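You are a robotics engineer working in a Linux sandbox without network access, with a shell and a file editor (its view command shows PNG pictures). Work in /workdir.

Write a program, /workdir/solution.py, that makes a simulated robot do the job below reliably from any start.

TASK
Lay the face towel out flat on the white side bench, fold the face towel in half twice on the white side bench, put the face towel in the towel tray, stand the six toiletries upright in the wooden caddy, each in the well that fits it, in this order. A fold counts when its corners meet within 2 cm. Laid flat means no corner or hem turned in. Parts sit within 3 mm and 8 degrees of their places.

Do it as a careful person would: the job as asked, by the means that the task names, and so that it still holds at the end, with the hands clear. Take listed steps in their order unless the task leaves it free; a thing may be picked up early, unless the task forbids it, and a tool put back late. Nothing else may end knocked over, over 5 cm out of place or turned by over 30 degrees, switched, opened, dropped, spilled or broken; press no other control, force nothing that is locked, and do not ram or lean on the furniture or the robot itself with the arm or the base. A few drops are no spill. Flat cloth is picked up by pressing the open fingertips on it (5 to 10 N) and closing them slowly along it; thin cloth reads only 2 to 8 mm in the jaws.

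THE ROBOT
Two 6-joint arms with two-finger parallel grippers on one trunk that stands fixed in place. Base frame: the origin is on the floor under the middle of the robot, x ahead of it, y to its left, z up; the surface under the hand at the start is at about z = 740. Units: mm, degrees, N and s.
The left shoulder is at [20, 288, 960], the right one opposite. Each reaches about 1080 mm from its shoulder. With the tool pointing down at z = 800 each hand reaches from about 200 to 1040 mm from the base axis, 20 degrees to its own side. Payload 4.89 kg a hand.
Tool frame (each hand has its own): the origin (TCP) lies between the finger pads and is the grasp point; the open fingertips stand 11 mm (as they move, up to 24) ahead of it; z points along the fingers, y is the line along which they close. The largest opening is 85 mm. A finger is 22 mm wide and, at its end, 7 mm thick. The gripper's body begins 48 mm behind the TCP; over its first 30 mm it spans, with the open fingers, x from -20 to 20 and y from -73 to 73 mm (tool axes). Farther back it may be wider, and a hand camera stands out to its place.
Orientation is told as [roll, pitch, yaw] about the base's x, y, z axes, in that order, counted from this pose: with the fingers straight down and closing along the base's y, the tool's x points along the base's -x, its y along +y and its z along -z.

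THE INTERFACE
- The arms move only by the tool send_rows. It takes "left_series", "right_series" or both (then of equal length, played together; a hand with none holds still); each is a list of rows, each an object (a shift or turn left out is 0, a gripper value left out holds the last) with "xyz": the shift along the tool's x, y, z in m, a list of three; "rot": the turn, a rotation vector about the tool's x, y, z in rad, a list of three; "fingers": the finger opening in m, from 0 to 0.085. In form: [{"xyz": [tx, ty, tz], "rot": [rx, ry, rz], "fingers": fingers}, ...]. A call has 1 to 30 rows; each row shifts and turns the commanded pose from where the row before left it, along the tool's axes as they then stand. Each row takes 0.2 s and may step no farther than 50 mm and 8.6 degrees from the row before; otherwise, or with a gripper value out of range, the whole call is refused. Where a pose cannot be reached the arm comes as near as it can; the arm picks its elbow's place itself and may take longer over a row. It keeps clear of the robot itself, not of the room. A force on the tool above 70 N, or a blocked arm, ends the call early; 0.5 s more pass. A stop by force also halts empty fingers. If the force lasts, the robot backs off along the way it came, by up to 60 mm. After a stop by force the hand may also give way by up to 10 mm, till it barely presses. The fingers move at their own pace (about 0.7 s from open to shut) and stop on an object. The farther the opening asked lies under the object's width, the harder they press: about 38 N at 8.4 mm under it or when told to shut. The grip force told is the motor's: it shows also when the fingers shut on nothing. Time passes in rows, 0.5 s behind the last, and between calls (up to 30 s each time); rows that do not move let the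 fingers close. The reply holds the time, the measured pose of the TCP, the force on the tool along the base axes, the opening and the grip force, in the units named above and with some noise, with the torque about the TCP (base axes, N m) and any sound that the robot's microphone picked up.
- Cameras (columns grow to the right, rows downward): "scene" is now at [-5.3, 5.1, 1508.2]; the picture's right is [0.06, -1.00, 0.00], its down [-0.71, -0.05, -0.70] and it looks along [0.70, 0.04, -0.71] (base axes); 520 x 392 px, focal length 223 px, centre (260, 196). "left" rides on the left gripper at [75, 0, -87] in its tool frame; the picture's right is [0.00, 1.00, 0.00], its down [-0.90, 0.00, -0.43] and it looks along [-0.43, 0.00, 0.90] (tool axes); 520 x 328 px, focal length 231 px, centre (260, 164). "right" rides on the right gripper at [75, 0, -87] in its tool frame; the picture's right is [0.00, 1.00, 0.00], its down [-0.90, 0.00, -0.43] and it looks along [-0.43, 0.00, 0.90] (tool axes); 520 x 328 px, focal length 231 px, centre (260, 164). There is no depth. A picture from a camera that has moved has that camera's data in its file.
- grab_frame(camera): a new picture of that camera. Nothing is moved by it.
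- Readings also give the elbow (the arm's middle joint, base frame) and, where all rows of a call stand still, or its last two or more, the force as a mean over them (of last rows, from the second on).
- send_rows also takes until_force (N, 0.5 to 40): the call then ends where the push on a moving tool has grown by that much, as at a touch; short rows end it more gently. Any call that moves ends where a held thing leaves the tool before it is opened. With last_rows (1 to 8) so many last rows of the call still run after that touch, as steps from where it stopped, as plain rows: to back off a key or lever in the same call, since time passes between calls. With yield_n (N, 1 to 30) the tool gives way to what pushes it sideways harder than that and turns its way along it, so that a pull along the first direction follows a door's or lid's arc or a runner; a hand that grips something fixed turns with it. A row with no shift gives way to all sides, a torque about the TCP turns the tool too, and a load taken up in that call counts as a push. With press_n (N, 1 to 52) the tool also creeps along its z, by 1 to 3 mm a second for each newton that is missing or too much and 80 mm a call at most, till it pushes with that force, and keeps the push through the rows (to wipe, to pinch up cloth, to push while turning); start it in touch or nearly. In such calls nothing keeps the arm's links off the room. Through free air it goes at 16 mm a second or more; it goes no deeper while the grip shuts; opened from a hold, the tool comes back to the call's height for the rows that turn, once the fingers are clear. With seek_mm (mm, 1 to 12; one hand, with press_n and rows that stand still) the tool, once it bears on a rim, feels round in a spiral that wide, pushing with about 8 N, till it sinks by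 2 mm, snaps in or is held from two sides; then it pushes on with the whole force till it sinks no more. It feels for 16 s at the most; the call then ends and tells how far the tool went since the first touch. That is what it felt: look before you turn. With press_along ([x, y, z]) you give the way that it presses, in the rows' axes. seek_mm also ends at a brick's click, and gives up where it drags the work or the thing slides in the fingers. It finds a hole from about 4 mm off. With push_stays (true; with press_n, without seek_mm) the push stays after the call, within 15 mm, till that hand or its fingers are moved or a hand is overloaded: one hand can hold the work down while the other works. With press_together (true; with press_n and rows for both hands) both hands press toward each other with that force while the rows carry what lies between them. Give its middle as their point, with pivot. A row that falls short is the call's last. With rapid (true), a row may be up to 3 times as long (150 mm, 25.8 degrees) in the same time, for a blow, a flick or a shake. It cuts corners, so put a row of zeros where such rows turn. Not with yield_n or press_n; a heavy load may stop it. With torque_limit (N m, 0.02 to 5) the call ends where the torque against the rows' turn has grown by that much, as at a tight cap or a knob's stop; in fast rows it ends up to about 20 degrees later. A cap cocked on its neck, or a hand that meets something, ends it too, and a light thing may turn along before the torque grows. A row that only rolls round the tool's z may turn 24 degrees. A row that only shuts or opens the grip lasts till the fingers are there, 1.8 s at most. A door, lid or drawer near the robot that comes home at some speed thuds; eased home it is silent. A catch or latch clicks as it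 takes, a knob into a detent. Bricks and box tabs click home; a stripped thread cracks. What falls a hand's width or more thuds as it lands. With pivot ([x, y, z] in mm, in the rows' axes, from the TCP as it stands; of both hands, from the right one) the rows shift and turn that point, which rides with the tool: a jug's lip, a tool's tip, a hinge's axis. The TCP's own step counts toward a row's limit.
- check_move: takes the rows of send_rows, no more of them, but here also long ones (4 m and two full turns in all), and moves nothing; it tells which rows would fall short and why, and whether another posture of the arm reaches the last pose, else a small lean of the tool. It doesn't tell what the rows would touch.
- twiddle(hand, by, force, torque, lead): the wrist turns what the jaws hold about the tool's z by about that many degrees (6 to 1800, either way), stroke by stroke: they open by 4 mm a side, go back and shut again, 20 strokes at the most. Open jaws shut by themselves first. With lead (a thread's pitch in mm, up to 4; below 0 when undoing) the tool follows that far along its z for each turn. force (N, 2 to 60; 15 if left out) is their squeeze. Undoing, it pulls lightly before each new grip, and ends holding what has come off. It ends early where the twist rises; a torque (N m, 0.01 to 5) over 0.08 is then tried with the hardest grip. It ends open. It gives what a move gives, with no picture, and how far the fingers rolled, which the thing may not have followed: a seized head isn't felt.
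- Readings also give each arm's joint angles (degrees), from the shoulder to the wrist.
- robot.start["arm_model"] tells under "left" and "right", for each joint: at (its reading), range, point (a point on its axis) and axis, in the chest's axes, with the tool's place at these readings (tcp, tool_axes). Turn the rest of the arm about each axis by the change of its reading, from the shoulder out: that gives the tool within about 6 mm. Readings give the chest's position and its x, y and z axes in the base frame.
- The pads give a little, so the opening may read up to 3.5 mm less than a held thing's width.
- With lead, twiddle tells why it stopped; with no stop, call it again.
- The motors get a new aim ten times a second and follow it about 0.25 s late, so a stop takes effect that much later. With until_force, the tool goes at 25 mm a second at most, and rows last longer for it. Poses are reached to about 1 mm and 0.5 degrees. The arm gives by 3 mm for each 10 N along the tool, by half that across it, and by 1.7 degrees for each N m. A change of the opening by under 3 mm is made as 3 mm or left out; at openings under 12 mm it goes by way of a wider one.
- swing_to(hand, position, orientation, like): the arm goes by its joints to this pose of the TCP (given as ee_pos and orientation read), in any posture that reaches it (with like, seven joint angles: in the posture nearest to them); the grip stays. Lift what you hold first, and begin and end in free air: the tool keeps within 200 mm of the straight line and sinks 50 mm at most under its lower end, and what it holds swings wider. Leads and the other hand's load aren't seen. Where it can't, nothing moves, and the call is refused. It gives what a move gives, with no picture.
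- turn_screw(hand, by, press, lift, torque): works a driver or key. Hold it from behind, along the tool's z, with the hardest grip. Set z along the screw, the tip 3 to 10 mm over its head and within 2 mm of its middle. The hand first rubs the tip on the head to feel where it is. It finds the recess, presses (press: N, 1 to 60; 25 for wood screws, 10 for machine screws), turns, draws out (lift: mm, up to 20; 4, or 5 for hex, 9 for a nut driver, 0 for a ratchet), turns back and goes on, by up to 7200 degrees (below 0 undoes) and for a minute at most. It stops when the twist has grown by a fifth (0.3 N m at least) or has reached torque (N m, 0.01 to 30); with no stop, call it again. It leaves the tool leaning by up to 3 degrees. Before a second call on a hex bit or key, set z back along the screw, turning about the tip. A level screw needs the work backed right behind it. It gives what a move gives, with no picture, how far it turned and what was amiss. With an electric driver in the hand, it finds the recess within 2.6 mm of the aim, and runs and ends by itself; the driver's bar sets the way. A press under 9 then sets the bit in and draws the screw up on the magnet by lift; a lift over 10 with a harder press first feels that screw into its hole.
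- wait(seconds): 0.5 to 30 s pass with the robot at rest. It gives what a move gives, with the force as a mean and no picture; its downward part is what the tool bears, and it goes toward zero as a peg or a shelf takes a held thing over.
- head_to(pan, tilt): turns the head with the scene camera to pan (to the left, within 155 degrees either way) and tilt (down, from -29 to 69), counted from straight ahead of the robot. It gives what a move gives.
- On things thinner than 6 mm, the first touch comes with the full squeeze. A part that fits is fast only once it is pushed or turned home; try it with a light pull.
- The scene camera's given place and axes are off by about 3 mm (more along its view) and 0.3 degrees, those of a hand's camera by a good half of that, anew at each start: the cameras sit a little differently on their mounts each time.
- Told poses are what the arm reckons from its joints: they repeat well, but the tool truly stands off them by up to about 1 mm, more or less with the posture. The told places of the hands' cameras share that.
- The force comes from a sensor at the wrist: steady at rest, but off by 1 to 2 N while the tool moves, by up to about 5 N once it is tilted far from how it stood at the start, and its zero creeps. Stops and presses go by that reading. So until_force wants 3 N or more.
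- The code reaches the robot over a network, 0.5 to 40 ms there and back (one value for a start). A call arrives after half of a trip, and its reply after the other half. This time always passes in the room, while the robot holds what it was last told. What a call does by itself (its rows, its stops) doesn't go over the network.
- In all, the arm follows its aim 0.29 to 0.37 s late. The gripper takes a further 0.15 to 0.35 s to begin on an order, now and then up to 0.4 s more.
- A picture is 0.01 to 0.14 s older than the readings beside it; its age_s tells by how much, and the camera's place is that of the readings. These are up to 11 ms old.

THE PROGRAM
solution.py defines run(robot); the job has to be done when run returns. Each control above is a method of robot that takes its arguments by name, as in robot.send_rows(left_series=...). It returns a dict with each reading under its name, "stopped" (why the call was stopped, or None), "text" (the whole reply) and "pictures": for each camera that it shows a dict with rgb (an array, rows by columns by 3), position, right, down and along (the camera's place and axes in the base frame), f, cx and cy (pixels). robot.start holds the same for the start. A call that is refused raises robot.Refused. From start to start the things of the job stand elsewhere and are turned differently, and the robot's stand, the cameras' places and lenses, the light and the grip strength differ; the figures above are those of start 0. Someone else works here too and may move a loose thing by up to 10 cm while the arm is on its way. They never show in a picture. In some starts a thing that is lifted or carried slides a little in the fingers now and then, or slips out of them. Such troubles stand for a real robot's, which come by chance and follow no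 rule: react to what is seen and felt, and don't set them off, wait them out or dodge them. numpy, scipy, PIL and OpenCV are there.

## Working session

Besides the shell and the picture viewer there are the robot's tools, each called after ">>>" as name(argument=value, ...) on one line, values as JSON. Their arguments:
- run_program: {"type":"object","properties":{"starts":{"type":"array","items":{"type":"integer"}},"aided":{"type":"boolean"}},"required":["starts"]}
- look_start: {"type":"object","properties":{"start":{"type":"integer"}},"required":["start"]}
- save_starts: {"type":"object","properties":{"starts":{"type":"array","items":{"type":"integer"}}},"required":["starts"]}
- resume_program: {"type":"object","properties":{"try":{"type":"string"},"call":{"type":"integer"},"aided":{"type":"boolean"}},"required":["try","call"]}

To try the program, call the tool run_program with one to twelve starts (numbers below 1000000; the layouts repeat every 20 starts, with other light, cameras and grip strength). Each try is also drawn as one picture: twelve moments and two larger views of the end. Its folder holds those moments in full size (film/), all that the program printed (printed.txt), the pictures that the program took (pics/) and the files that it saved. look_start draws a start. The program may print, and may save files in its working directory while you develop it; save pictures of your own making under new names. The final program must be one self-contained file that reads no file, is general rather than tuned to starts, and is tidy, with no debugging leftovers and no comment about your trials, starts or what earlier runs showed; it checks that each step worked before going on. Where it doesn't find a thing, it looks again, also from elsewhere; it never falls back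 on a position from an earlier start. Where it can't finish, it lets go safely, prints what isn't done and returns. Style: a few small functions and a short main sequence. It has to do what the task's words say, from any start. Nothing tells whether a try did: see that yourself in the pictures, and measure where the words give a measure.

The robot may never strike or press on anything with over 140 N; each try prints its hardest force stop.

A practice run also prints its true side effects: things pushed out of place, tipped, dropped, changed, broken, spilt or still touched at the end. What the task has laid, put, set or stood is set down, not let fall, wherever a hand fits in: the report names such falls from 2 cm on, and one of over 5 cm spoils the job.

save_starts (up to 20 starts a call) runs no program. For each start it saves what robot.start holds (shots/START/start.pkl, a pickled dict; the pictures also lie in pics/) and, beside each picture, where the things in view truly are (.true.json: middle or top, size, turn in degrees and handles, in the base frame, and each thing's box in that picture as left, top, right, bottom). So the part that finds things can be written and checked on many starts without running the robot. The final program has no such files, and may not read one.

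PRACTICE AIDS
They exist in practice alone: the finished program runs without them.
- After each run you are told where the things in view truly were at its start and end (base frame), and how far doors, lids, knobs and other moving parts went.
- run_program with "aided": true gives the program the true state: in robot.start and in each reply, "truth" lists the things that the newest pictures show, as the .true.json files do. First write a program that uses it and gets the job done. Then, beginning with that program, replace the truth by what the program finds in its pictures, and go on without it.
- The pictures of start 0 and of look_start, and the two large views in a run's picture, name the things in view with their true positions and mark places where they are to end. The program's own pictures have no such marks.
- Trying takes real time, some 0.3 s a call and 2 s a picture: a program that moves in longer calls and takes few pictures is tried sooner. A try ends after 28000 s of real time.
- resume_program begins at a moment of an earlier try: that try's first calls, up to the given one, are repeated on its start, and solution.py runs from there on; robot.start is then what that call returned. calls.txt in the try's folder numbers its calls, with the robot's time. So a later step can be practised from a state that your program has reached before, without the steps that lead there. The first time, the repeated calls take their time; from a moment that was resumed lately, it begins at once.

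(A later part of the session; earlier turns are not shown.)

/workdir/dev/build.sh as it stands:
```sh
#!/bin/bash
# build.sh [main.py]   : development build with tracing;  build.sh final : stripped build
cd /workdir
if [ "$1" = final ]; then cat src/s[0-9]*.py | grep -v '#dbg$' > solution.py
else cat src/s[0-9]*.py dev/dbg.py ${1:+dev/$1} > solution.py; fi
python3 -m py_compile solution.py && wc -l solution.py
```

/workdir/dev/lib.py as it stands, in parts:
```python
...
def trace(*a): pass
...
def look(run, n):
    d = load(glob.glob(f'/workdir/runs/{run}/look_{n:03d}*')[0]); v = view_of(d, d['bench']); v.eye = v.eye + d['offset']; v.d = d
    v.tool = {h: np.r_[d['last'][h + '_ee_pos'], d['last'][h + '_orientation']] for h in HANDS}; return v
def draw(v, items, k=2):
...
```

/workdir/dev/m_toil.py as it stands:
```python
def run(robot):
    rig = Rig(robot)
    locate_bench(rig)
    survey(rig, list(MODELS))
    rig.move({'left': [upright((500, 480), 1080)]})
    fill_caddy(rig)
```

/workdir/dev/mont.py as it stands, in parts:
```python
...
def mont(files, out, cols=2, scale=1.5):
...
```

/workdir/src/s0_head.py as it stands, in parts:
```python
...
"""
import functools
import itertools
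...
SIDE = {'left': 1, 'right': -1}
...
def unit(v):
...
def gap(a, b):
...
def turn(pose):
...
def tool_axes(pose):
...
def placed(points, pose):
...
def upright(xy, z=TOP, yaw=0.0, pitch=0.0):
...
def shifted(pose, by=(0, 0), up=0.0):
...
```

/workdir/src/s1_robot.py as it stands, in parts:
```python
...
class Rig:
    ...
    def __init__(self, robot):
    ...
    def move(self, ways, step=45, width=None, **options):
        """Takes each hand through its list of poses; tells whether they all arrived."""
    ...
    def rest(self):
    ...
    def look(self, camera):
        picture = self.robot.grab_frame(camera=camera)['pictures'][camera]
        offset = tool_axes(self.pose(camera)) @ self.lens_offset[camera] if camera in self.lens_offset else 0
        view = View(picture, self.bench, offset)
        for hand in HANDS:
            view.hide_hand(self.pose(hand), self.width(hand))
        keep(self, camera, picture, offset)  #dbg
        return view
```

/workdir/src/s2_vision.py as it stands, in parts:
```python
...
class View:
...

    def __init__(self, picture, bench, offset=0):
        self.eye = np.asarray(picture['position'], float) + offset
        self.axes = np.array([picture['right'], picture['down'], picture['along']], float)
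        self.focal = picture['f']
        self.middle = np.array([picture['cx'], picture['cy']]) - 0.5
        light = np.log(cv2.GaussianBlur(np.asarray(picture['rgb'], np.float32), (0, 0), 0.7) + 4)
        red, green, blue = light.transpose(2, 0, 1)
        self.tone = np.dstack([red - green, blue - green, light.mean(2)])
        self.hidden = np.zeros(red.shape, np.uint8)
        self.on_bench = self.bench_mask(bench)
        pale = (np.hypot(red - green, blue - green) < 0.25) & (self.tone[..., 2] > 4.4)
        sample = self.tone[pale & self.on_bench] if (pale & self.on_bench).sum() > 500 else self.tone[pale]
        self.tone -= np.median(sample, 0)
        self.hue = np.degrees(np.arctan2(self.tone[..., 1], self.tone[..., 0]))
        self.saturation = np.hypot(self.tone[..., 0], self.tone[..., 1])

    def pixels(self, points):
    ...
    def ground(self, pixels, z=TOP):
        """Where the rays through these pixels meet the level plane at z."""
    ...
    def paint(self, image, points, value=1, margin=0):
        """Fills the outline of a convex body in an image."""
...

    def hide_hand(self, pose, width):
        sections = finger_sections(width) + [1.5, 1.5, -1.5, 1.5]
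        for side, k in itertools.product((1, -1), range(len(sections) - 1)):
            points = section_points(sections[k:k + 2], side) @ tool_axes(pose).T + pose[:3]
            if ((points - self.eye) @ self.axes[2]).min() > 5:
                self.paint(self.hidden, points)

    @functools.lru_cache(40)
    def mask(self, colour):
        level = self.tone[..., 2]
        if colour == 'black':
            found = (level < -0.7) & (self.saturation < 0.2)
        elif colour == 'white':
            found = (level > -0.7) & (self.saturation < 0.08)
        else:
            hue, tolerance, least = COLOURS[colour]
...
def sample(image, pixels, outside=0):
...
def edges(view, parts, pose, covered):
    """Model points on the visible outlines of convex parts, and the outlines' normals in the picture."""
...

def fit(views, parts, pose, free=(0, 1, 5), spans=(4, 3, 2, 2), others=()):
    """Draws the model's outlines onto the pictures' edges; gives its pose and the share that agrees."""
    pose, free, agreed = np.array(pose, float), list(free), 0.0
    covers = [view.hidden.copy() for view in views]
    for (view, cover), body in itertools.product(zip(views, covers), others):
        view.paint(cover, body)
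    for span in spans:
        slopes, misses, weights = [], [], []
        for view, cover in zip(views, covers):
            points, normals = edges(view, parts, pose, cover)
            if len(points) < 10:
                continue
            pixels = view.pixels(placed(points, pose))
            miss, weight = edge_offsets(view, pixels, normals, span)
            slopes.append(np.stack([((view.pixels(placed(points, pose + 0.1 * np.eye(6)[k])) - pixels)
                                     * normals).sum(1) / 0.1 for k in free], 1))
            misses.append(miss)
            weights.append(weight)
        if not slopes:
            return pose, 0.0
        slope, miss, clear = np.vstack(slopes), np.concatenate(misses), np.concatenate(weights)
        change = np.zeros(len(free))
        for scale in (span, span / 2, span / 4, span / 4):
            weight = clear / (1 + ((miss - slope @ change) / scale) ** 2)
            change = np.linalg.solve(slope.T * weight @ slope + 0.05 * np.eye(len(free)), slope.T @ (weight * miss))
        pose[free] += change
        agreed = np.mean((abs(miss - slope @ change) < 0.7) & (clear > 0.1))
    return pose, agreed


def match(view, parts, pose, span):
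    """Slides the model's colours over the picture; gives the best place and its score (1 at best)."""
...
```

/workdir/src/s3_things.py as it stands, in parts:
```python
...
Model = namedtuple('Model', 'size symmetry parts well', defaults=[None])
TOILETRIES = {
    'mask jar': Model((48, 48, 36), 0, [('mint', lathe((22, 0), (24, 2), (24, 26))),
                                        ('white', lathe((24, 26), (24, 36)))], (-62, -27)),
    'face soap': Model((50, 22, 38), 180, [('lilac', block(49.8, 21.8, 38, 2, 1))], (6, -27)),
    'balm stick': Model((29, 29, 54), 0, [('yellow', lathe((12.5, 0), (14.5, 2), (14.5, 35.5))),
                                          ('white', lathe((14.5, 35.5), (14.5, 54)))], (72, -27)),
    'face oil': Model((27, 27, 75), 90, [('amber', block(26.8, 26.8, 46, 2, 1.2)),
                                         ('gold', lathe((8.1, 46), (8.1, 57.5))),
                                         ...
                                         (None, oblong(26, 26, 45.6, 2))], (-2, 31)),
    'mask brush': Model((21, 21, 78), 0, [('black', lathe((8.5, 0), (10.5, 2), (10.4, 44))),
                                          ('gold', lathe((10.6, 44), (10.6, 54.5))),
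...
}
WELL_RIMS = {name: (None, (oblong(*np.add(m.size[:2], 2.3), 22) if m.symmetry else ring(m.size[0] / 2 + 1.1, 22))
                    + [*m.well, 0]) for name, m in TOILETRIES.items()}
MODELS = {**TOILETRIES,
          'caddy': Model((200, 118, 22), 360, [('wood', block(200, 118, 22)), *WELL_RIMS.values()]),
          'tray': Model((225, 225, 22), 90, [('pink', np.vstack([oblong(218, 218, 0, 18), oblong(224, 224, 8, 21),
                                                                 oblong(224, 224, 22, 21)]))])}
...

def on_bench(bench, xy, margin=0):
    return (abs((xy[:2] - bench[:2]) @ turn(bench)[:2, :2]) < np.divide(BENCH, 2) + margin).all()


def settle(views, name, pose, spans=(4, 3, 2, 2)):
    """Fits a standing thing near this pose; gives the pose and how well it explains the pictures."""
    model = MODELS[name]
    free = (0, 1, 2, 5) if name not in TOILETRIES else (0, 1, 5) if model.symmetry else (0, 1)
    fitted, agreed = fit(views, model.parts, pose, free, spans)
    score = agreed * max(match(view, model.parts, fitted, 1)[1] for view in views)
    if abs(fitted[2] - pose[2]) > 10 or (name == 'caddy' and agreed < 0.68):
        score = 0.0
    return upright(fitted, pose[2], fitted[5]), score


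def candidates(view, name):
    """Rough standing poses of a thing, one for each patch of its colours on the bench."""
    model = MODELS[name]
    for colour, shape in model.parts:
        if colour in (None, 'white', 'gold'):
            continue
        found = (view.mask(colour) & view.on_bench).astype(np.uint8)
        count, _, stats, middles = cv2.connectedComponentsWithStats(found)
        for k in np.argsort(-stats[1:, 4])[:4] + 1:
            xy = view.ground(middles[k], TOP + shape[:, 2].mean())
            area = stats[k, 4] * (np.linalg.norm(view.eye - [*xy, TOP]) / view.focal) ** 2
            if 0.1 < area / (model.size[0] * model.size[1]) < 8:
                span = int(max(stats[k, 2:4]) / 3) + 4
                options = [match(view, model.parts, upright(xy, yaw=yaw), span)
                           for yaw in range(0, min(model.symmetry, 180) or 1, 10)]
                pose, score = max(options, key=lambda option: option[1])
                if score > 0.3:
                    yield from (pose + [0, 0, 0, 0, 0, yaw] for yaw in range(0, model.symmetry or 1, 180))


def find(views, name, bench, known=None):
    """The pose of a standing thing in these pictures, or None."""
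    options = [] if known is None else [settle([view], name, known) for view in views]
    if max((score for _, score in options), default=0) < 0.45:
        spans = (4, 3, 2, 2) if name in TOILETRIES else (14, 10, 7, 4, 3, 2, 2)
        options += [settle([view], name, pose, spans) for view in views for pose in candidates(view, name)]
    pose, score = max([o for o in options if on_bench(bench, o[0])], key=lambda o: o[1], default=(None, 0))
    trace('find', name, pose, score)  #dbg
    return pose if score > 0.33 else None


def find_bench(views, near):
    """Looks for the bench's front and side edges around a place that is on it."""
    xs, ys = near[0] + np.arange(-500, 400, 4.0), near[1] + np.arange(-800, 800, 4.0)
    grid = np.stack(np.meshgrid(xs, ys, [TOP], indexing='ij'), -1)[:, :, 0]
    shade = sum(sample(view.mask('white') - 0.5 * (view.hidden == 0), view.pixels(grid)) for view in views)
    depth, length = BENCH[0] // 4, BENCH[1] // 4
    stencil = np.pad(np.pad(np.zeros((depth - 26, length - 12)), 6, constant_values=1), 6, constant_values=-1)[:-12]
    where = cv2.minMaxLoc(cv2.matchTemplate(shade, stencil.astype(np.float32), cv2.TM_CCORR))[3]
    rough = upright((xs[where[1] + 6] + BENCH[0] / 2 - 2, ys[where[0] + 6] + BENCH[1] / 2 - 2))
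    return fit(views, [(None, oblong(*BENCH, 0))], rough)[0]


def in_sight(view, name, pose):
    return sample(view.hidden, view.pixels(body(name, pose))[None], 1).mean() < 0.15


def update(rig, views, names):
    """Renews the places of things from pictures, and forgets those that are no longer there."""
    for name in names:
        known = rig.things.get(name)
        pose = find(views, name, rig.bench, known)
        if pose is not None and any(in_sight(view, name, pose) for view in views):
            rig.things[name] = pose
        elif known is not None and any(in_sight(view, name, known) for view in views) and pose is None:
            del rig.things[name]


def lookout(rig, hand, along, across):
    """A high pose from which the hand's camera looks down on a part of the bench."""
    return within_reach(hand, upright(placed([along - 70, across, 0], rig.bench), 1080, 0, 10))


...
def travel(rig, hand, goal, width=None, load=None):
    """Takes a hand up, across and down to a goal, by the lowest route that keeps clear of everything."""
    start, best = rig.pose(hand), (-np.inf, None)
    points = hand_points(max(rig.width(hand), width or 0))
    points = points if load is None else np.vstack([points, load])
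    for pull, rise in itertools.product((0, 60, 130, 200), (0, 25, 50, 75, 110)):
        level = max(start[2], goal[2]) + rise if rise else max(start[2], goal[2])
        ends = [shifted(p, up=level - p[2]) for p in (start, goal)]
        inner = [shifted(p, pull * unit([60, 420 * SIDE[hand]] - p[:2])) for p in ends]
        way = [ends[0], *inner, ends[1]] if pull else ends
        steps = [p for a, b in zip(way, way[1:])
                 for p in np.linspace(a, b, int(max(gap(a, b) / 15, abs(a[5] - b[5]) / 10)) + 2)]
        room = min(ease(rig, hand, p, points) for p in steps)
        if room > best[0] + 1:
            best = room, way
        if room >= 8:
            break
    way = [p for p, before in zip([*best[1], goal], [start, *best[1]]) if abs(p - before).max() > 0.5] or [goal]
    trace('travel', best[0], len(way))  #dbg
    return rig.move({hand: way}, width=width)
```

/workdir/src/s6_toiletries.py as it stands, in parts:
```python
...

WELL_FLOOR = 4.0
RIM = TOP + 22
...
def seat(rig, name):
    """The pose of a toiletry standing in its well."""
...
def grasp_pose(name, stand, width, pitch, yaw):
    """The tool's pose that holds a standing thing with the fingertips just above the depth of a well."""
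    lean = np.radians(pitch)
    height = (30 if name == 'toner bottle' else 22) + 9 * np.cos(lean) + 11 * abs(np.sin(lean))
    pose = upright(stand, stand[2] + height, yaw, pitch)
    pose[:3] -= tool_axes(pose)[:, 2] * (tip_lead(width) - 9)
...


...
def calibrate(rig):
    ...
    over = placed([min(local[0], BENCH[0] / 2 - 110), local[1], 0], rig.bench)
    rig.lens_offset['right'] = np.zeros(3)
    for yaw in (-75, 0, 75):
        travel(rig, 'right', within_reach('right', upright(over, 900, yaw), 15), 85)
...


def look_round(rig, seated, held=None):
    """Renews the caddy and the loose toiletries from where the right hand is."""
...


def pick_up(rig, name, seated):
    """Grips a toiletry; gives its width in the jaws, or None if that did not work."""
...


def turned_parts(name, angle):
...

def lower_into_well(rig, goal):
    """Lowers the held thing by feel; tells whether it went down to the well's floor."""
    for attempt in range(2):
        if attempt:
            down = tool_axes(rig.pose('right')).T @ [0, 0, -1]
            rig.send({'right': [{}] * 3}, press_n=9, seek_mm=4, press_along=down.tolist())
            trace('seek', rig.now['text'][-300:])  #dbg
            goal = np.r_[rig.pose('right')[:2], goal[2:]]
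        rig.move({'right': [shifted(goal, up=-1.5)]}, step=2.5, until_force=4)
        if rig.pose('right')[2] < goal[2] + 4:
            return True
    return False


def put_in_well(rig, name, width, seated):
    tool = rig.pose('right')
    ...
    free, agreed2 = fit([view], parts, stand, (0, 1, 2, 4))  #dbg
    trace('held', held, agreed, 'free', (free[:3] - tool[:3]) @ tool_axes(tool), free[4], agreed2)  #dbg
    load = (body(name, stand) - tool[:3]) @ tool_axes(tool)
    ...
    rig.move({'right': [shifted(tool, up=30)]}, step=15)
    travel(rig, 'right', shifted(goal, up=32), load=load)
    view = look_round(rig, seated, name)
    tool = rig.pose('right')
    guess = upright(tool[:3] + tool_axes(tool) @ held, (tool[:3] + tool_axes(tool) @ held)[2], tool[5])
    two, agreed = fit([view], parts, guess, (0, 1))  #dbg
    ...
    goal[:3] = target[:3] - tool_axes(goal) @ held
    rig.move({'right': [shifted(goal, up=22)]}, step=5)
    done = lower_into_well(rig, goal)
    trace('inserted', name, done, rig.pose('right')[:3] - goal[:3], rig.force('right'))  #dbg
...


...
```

View /workdir/v/m.png

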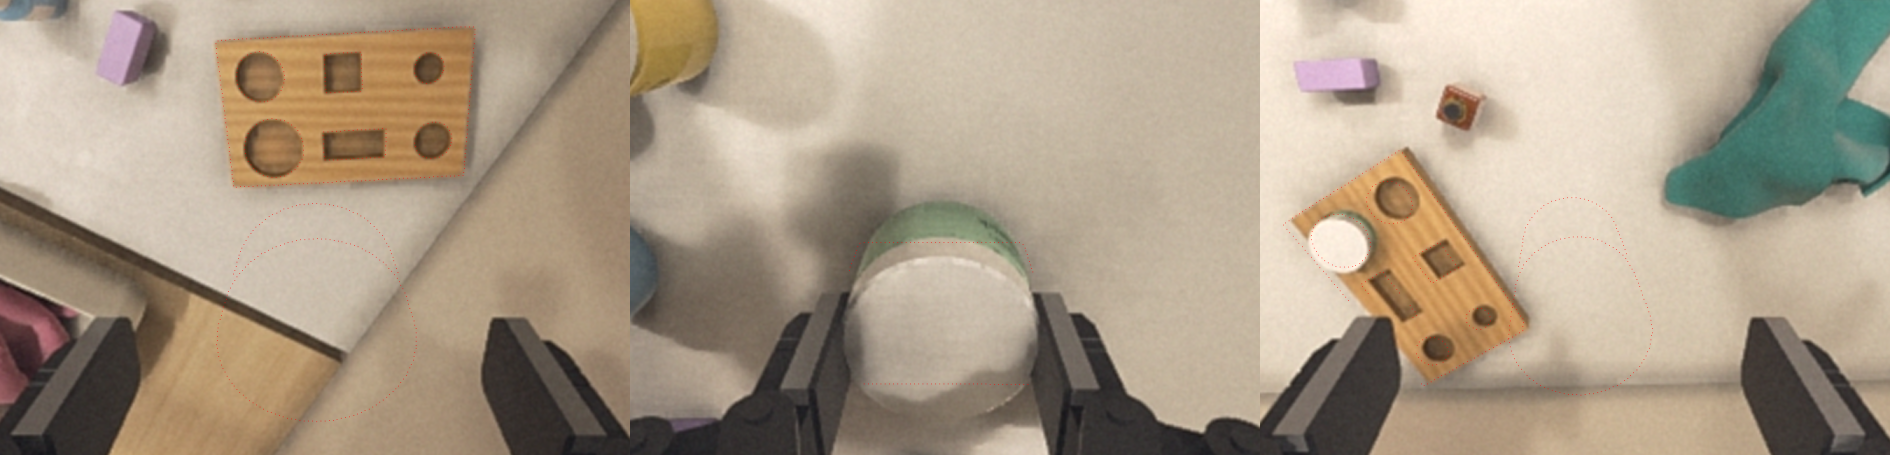

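```bash
cd /workdir/dev; cat > z2.py <<'EOF'
from lib import *
import re
ims=[]
for run in ('012_start28','012_start23'):
  for l in open(f'../runs/{run}/log.txt'):
    w=l.split()
    if len(w)>2 and w[1]=='look': n=int(w[2]); fc=None
    if len(w)>2 and w[1:3]==['find','caddy']: fc=w[3:]
    if len(w)>2 and w[1]=='gripped': name=' '.join(w[2:4]); wd=float(w[4])
    if len(w)>2 and w[1]=='inserted': print('   ',l.strip())
    if len(w)>2 and w[1]=='hover':
        print(run,n,name,wd,*w[2:],fc); held=eval(w[2])
        v=look(run,n); t=v.tool['right']; p=t[:3]+tool_axes(t)@held
        ims.append(draw(v,[(turned_parts(name,90*(wd>49)),upright(p,p[2],t[5])),(MODELS['caddy'].parts,v.d['things']['caddy'])],3)[200:850,400:1160])
mont(ims[:6],'../v/m.png',3,.8)
EOF
python3 z2.py
```

```text
012_start28 14 mask jar 47.3 [0.65,0.63,43.6] 0.59 free [1.7,0.82,41.5] 0.45 0.93 room 9.0 ['[903,-191,740,0.00,0.00,33.1]', '0.53']
    57/91 inserted mask jar False [-0.27,0.28,4.6] [-0.20,0.20,0.70]
012_start28 25 face soap 50.0 [-0.08,0.24,43.5] 0.74 free [1.8,1.1,39.4] -2.5 0.87 room 8.4 ['[920,-204,740,0.00,0.00,37.3]', '0.63']
    106/172 inserted face soap False [0.18,0.68,17.6] [0.70,0.00,1.1]
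012_start28 52 balm stick 28.7 [9.4,0.30,46.8] 0.42 free [11.4,0.78,43.6] 1.3 0.89 room 9.0 ['[919,-203,740,0.00,0.00,37.2]', '0.00']
    183/296 inserted balm stick False [0.79,-0.03,4.8] [-1.6,-0.20,1.9]
012_start28 63 face oil 28.1 [-0.04,1.1,45.6] 0.52 free [-3.0,0.63,52.7] 3.1 0.56 room 8.5 ['[921,-202,740,0.00,0.00,36.2]', '0.64']
    217/351 inserted face oil False [-2.3,-1.4,4.7] [-0.40,-0.30,1.0]
012_start28 98 mask brush 21.9 [4.5,0.58,47.2] 0.88 free [3.1,0.52,51.5] 2.0 0.93 room 8.8 ['[921,-199,740,0.00,0.00,36.0]', '0.00']
    299/466 inserted mask brush False [-0.62,-1.8,4.5] [-1.6,-0.50,1.3]
012_start23 14 mask jar 47.5 [4.1,-0.82,43.8] 0.64 free [5.3,-0.82,41.9] 0.76 0.90 room 8.6 ['[845,-333,740,0.00,0.00,68.8]', '0.68']
    61/96 inserted mask jar False [0.72,0.05,5.1] [0.80,-0.70,1.3]
012_start23 25 face soap 22.1 [3.2,-0.48,46.1] 0.76 free [5.3,-0.44,42.0] 4.5 0.78 room 8.3 ['[847,-333,740,0.00,0.00,66.7]', '0.00']
    111/179 inserted face soap False [-0.33,-0.25,10.2] [0.70,-0.70,0.60]
012_start23 36 face soap 49.9 [-3.1,-0.89,43.7] 0.48 free [-5.5,-0.50,44.8] -2.6 0.74 room 8.8 ['[846,-333,740,0.00,0.00,66.4]', '0.58']
    161/249 inserted face soap False [0.35,-0.45,8.8] [0.30,-0.40,1.1]
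012_start23 47 balm stick 29.3 [0.39,-0.45,45.9] 0.60 free [1.7,-0.60,44.5] 0.84 0.86 room 9.0 ['[849,-334,740,0.00,0.00,65.9]', '0.00']
    211/335 inserted balm stick False [-0.13,0.44,5.0] [0.90,-0.70,1.6]
```

View /workdir/v/m.png

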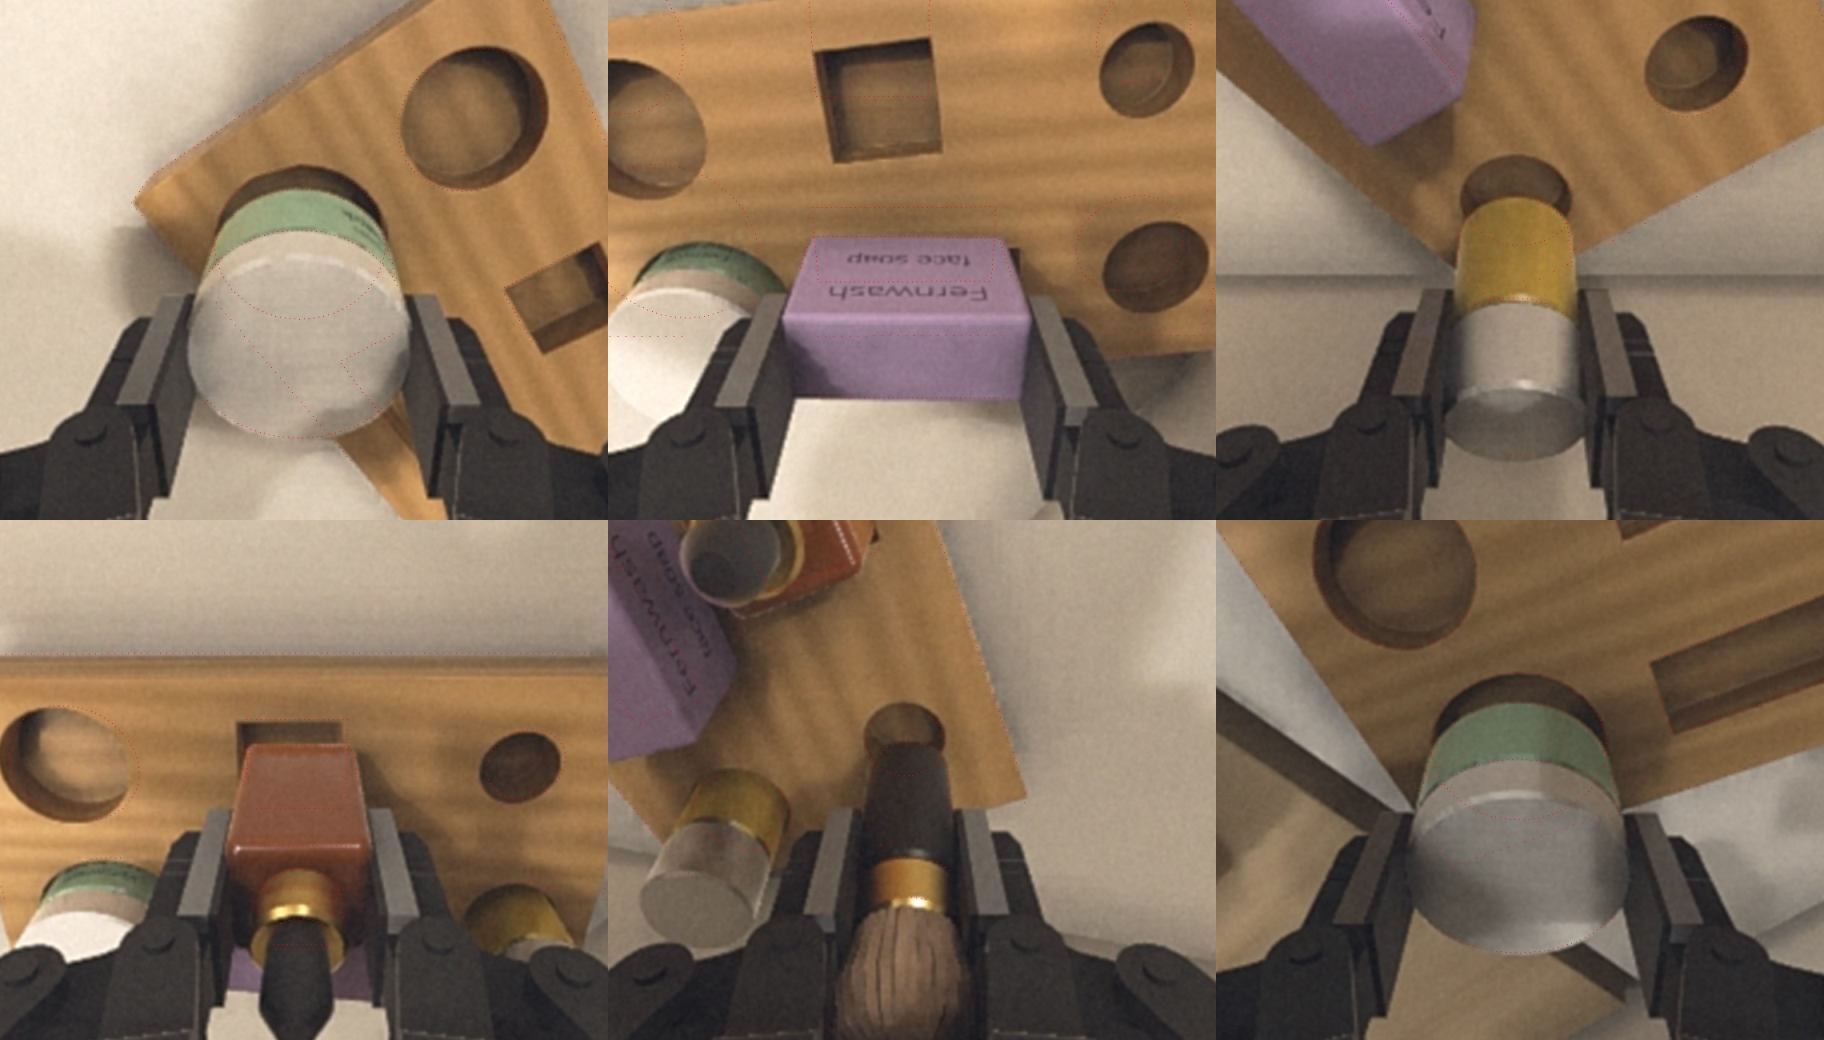

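```bash
cd /workdir/src; python3 - <<'EOF'
p='s2_vision.py'; s=open(p).read()
s=s.replace('''def fit(views, parts, pose, free=(0, 1, 5), spans=(4, 3, 2, 2), others=()):''','''def fit(views, parts, pose, free=(0, 1, 5), spans=(4, 3, 2, 2)):''')
s=s.replace('''    covers = [view.hidden.copy() for view in views]
    for (view, cover), body in itertools.product(zip(views, covers), others):
        view.paint(cover, body)
''','').replace("for view, cover in zip(views, covers):","for view in views:").replace("edges(view, parts, pose, cover)","edges(view, parts, pose, view.hidden)")
s=s.replace('''    @functools.lru_cache(40)''','''    def without(self, bodies):
        """The same picture with these convex bodies counted as hidden."""
        view = copy.copy(self)
        view.hidden = self.hidden.copy()
        for points in bodies:
            view.paint(view.hidden, points + 0.08 * (points - points.mean(0)))
        return view

    @functools.lru_cache(40)''')
s=s.replace('''    def __init__(self, picture, bench, offset=0):
        self.eye = np.asarray(picture['position'], float) + offset
''','''    def __init__(self, picture, bench, offset=None):
        self.calibrated = offset is not None
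        self.eye = np.asarray(picture['position'], float) + (offset if self.calibrated else 0)
''')
open(p,'w').write(s)
p='s0_head.py'; s=open(p).read(); s=s.replace("import functools","import copy\nimport functools"); open(p,'w').write(s)
p='s1_robot.py'; s=open(p).read(); s=s.replace("if camera in self.lens_offset else 0","if camera in self.lens_offset else None"); open(p,'w').write(s)
p='s3_things.py'; s=open(p).read()
a=s.index("def settle("); b=s.index("def candidates")
s=s[:a]+'''def settle(view, name, pose, spans=(4, 3, 2, 2)):
    """Fits a standing thing near this pose; gives the pose and how well it explains the picture."""
    model = MODELS[name]
    free = [0, 1] + [5] * bool(model.symmetry) + [2] * (name not in TOILETRIES and not view.calibrated)
    fitted, agreed = fit([view], model.parts, pose, free, spans)
    if abs(fitted[2] - pose[2]) > 10 or (name == 'caddy' and agreed < 0.68):
        return pose, 0.0
    score = agreed * match(view, model.parts, fitted, 1)[1]
    return upright(view.ground(view.pixels(fitted[:3]), pose[2]), pose[2], fitted[5]), score


'''+s[b:]
a=s.index("def find(views"); b=s.index("def find_bench")
s=s[:a]+'''def find(views, name, bench, known=None):
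    """The pose of a standing thing in these pictures, or None."""
    options = [] if known is None else [(*settle(view, name, known), view) for view in views]
    if max((option[1] for option in options), default=0) < 0.45:
        spans = (4, 3, 2, 2) if name in TOILETRIES else (14, 10, 7, 4, 3, 2, 2)
        options += [(*settle(view, name, pose, spans), view) for view in views for pose in candidates(view, name)]
    options = [(score - gap(pose, view.eye) / 1000, pose) for pose, score, view in options
               if score > 0.33 and on_bench(bench, pose) and shown(view, name, pose) > 0.4 + 0.4 * (name != 'caddy')]
    trace('find', name, max(options, key=lambda option: option[0], default=(0, None)))  #dbg
    return max(options, key=lambda option: option[0], default=(0, None))[1]


'''+s[b:]
a=s.index("def in_sight"); b=s.index("def lookout")
s=s[:a]+'''def update(rig, views, names):
    """Renews the places of things from pictures, and forgets those that are no longer there."""
    for name in names:
        known = rig.things.get(name)
        pose = find(views, name, rig.bench, known)
        if pose is not None:
            rig.things[name] = pose
        elif known is not None and any(shown(view, name, known) > 0.97 for view in views):
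            del rig.things[name]


'''+s[b:]
s=s.replace('''def on_bench(''','''def shown(view, name, pose):
    """The share of a thing's outlines that is neither hidden nor outside the picture."""
    points = np.vstack([shape[np.linspace(0, len(shape) - 1, 16).astype(int)] for _, shape in MODELS[name].parts])
    return 1 - sample(view.hidden, view.pixels(placed(points, pose))[None], 1).mean()


def on_bench(''')
a=s.index("    for pull, rise in"); b=s.index("        room = min(ease")
s=s[:a]+'''    for pull, level in itertools.product((0, 60, 130, 200), (0, 820, 845, 870, 895, 930)):
        ends = [shifted(p, up=max(level - p[2], 0)) for p in (start, goal)]
        inner = [shifted(p, pull * unit([60, 420 * SIDE[hand]] - p[:2])) for p in ends]
        way = [ends[0], *inner, ends[1]] if pull else ends
        steps = [p for a, b in zip(way, way[1:])
                 for p in np.linspace(a, b, int(max(gap(a, b) / 12, abs(a[5] - b[5]) / 10)) + 2)]
'''+s[b:]
open(p,'w').write(s)
p='s6_toiletries.py'; s=open(p).read()
s=s.replace("WELL_FLOOR = 4.0","WELL_FLOOR = 9.0").replace("(30 if name == 'toner bottle' else 22)","(28 if name == 'toner bottle' else 19)")
s=s.replace("    rig.lens_offset['right'] = np.zeros(3)\n","    rig.lens_offset.pop('right', None)\n")
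a=s.index("def look_round"); b=s.index("def pick_up")
s=s[:a]+'''def look_round(rig, seated, held=None, load=()):
    """Renews the caddy and the loose toiletries from where the right hand is."""
    rig.rest()
    view = rig.look('right')
    update(rig, [view.without(load)], [name for name in TOILETRIES if name not in seated and name != held])
    bodies = [body(name, rig.things[name]) for name in TOILETRIES if name in rig.things]
    update(rig, [view.without([*load, *bodies])], ['caddy'])
    if 'caddy' in rig.things:
        rig.things.update({name: seat(rig, name) for name in seated})
    return view


'''+s[b:]
a=s.index("def lower_into_well"); b=s.index("def put_in_well")
s=s[:a]+'''def lower_into_well(rig, goal):
    """Lowers the held thing by feel; tells whether it went down to the well's floor."""
    for aside in ((0, 0), (1, 0), (-1, 0), (0, 1), (0, -1)):
        aim = shifted(goal, 1.3 * turn(goal)[:2, :2] @ aside)
        for _ in range(2):
            rig.move({'right': [shifted(aim, up=17)]}, step=5)
            if gap(rig.pose('right'), aim) < 0.35:
                break
        rig.move({'right': [shifted(aim, up=-1.5)]}, step=2.5, until_force=4)
        if rig.pose('right')[2] < goal[2] + 5:
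            return True
    return False


'''+s[b:]
s=s.replace("    rig.move({'right': [shifted(goal, up=22)]}, step=5)\n","")
s=s.replace("shifted(goal, up=32), load=load)\n    view = look_round(rig, seated, name)\n    tool = rig.pose('right')\n","shifted(goal, up=27), load=load)\n    tool = rig.pose('right')\n    view = look_round(rig, seated, name, [load @ tool_axes(tool).T + tool[:3]])\n    tool = rig.pose('right')\n")
s=s.replace("trace('held', held","trace('held', name, held")
open(p,'w').write(s)
EOF
cd /workdir; sed -i "s/v.eye = v.eye + d\['offset'\]/v.calibrated = d['offset'] is not None; v.eye = v.eye + (d['offset'] if v.calibrated else 0)/" dev/lib.py
python3 - <<'EOF'
p='/workdir/src/s3_things.py'; s=open(p).read()
s=s.replace("Model((27, 27, 75)","Model((28, 28, 75)").replace("Model((21, 21, 78)","Model((22, 22, 78)").replace("np.add(m.size[:2], 2.3)","np.add(m.size[:2], 1.9)").replace("m.size[0] / 2 + 1.1","m.size[0] / 2 + 1")
open(p,'w').write(s)
EOF
dev/build.sh m_toil.py
```

```text
782 solution.py
```

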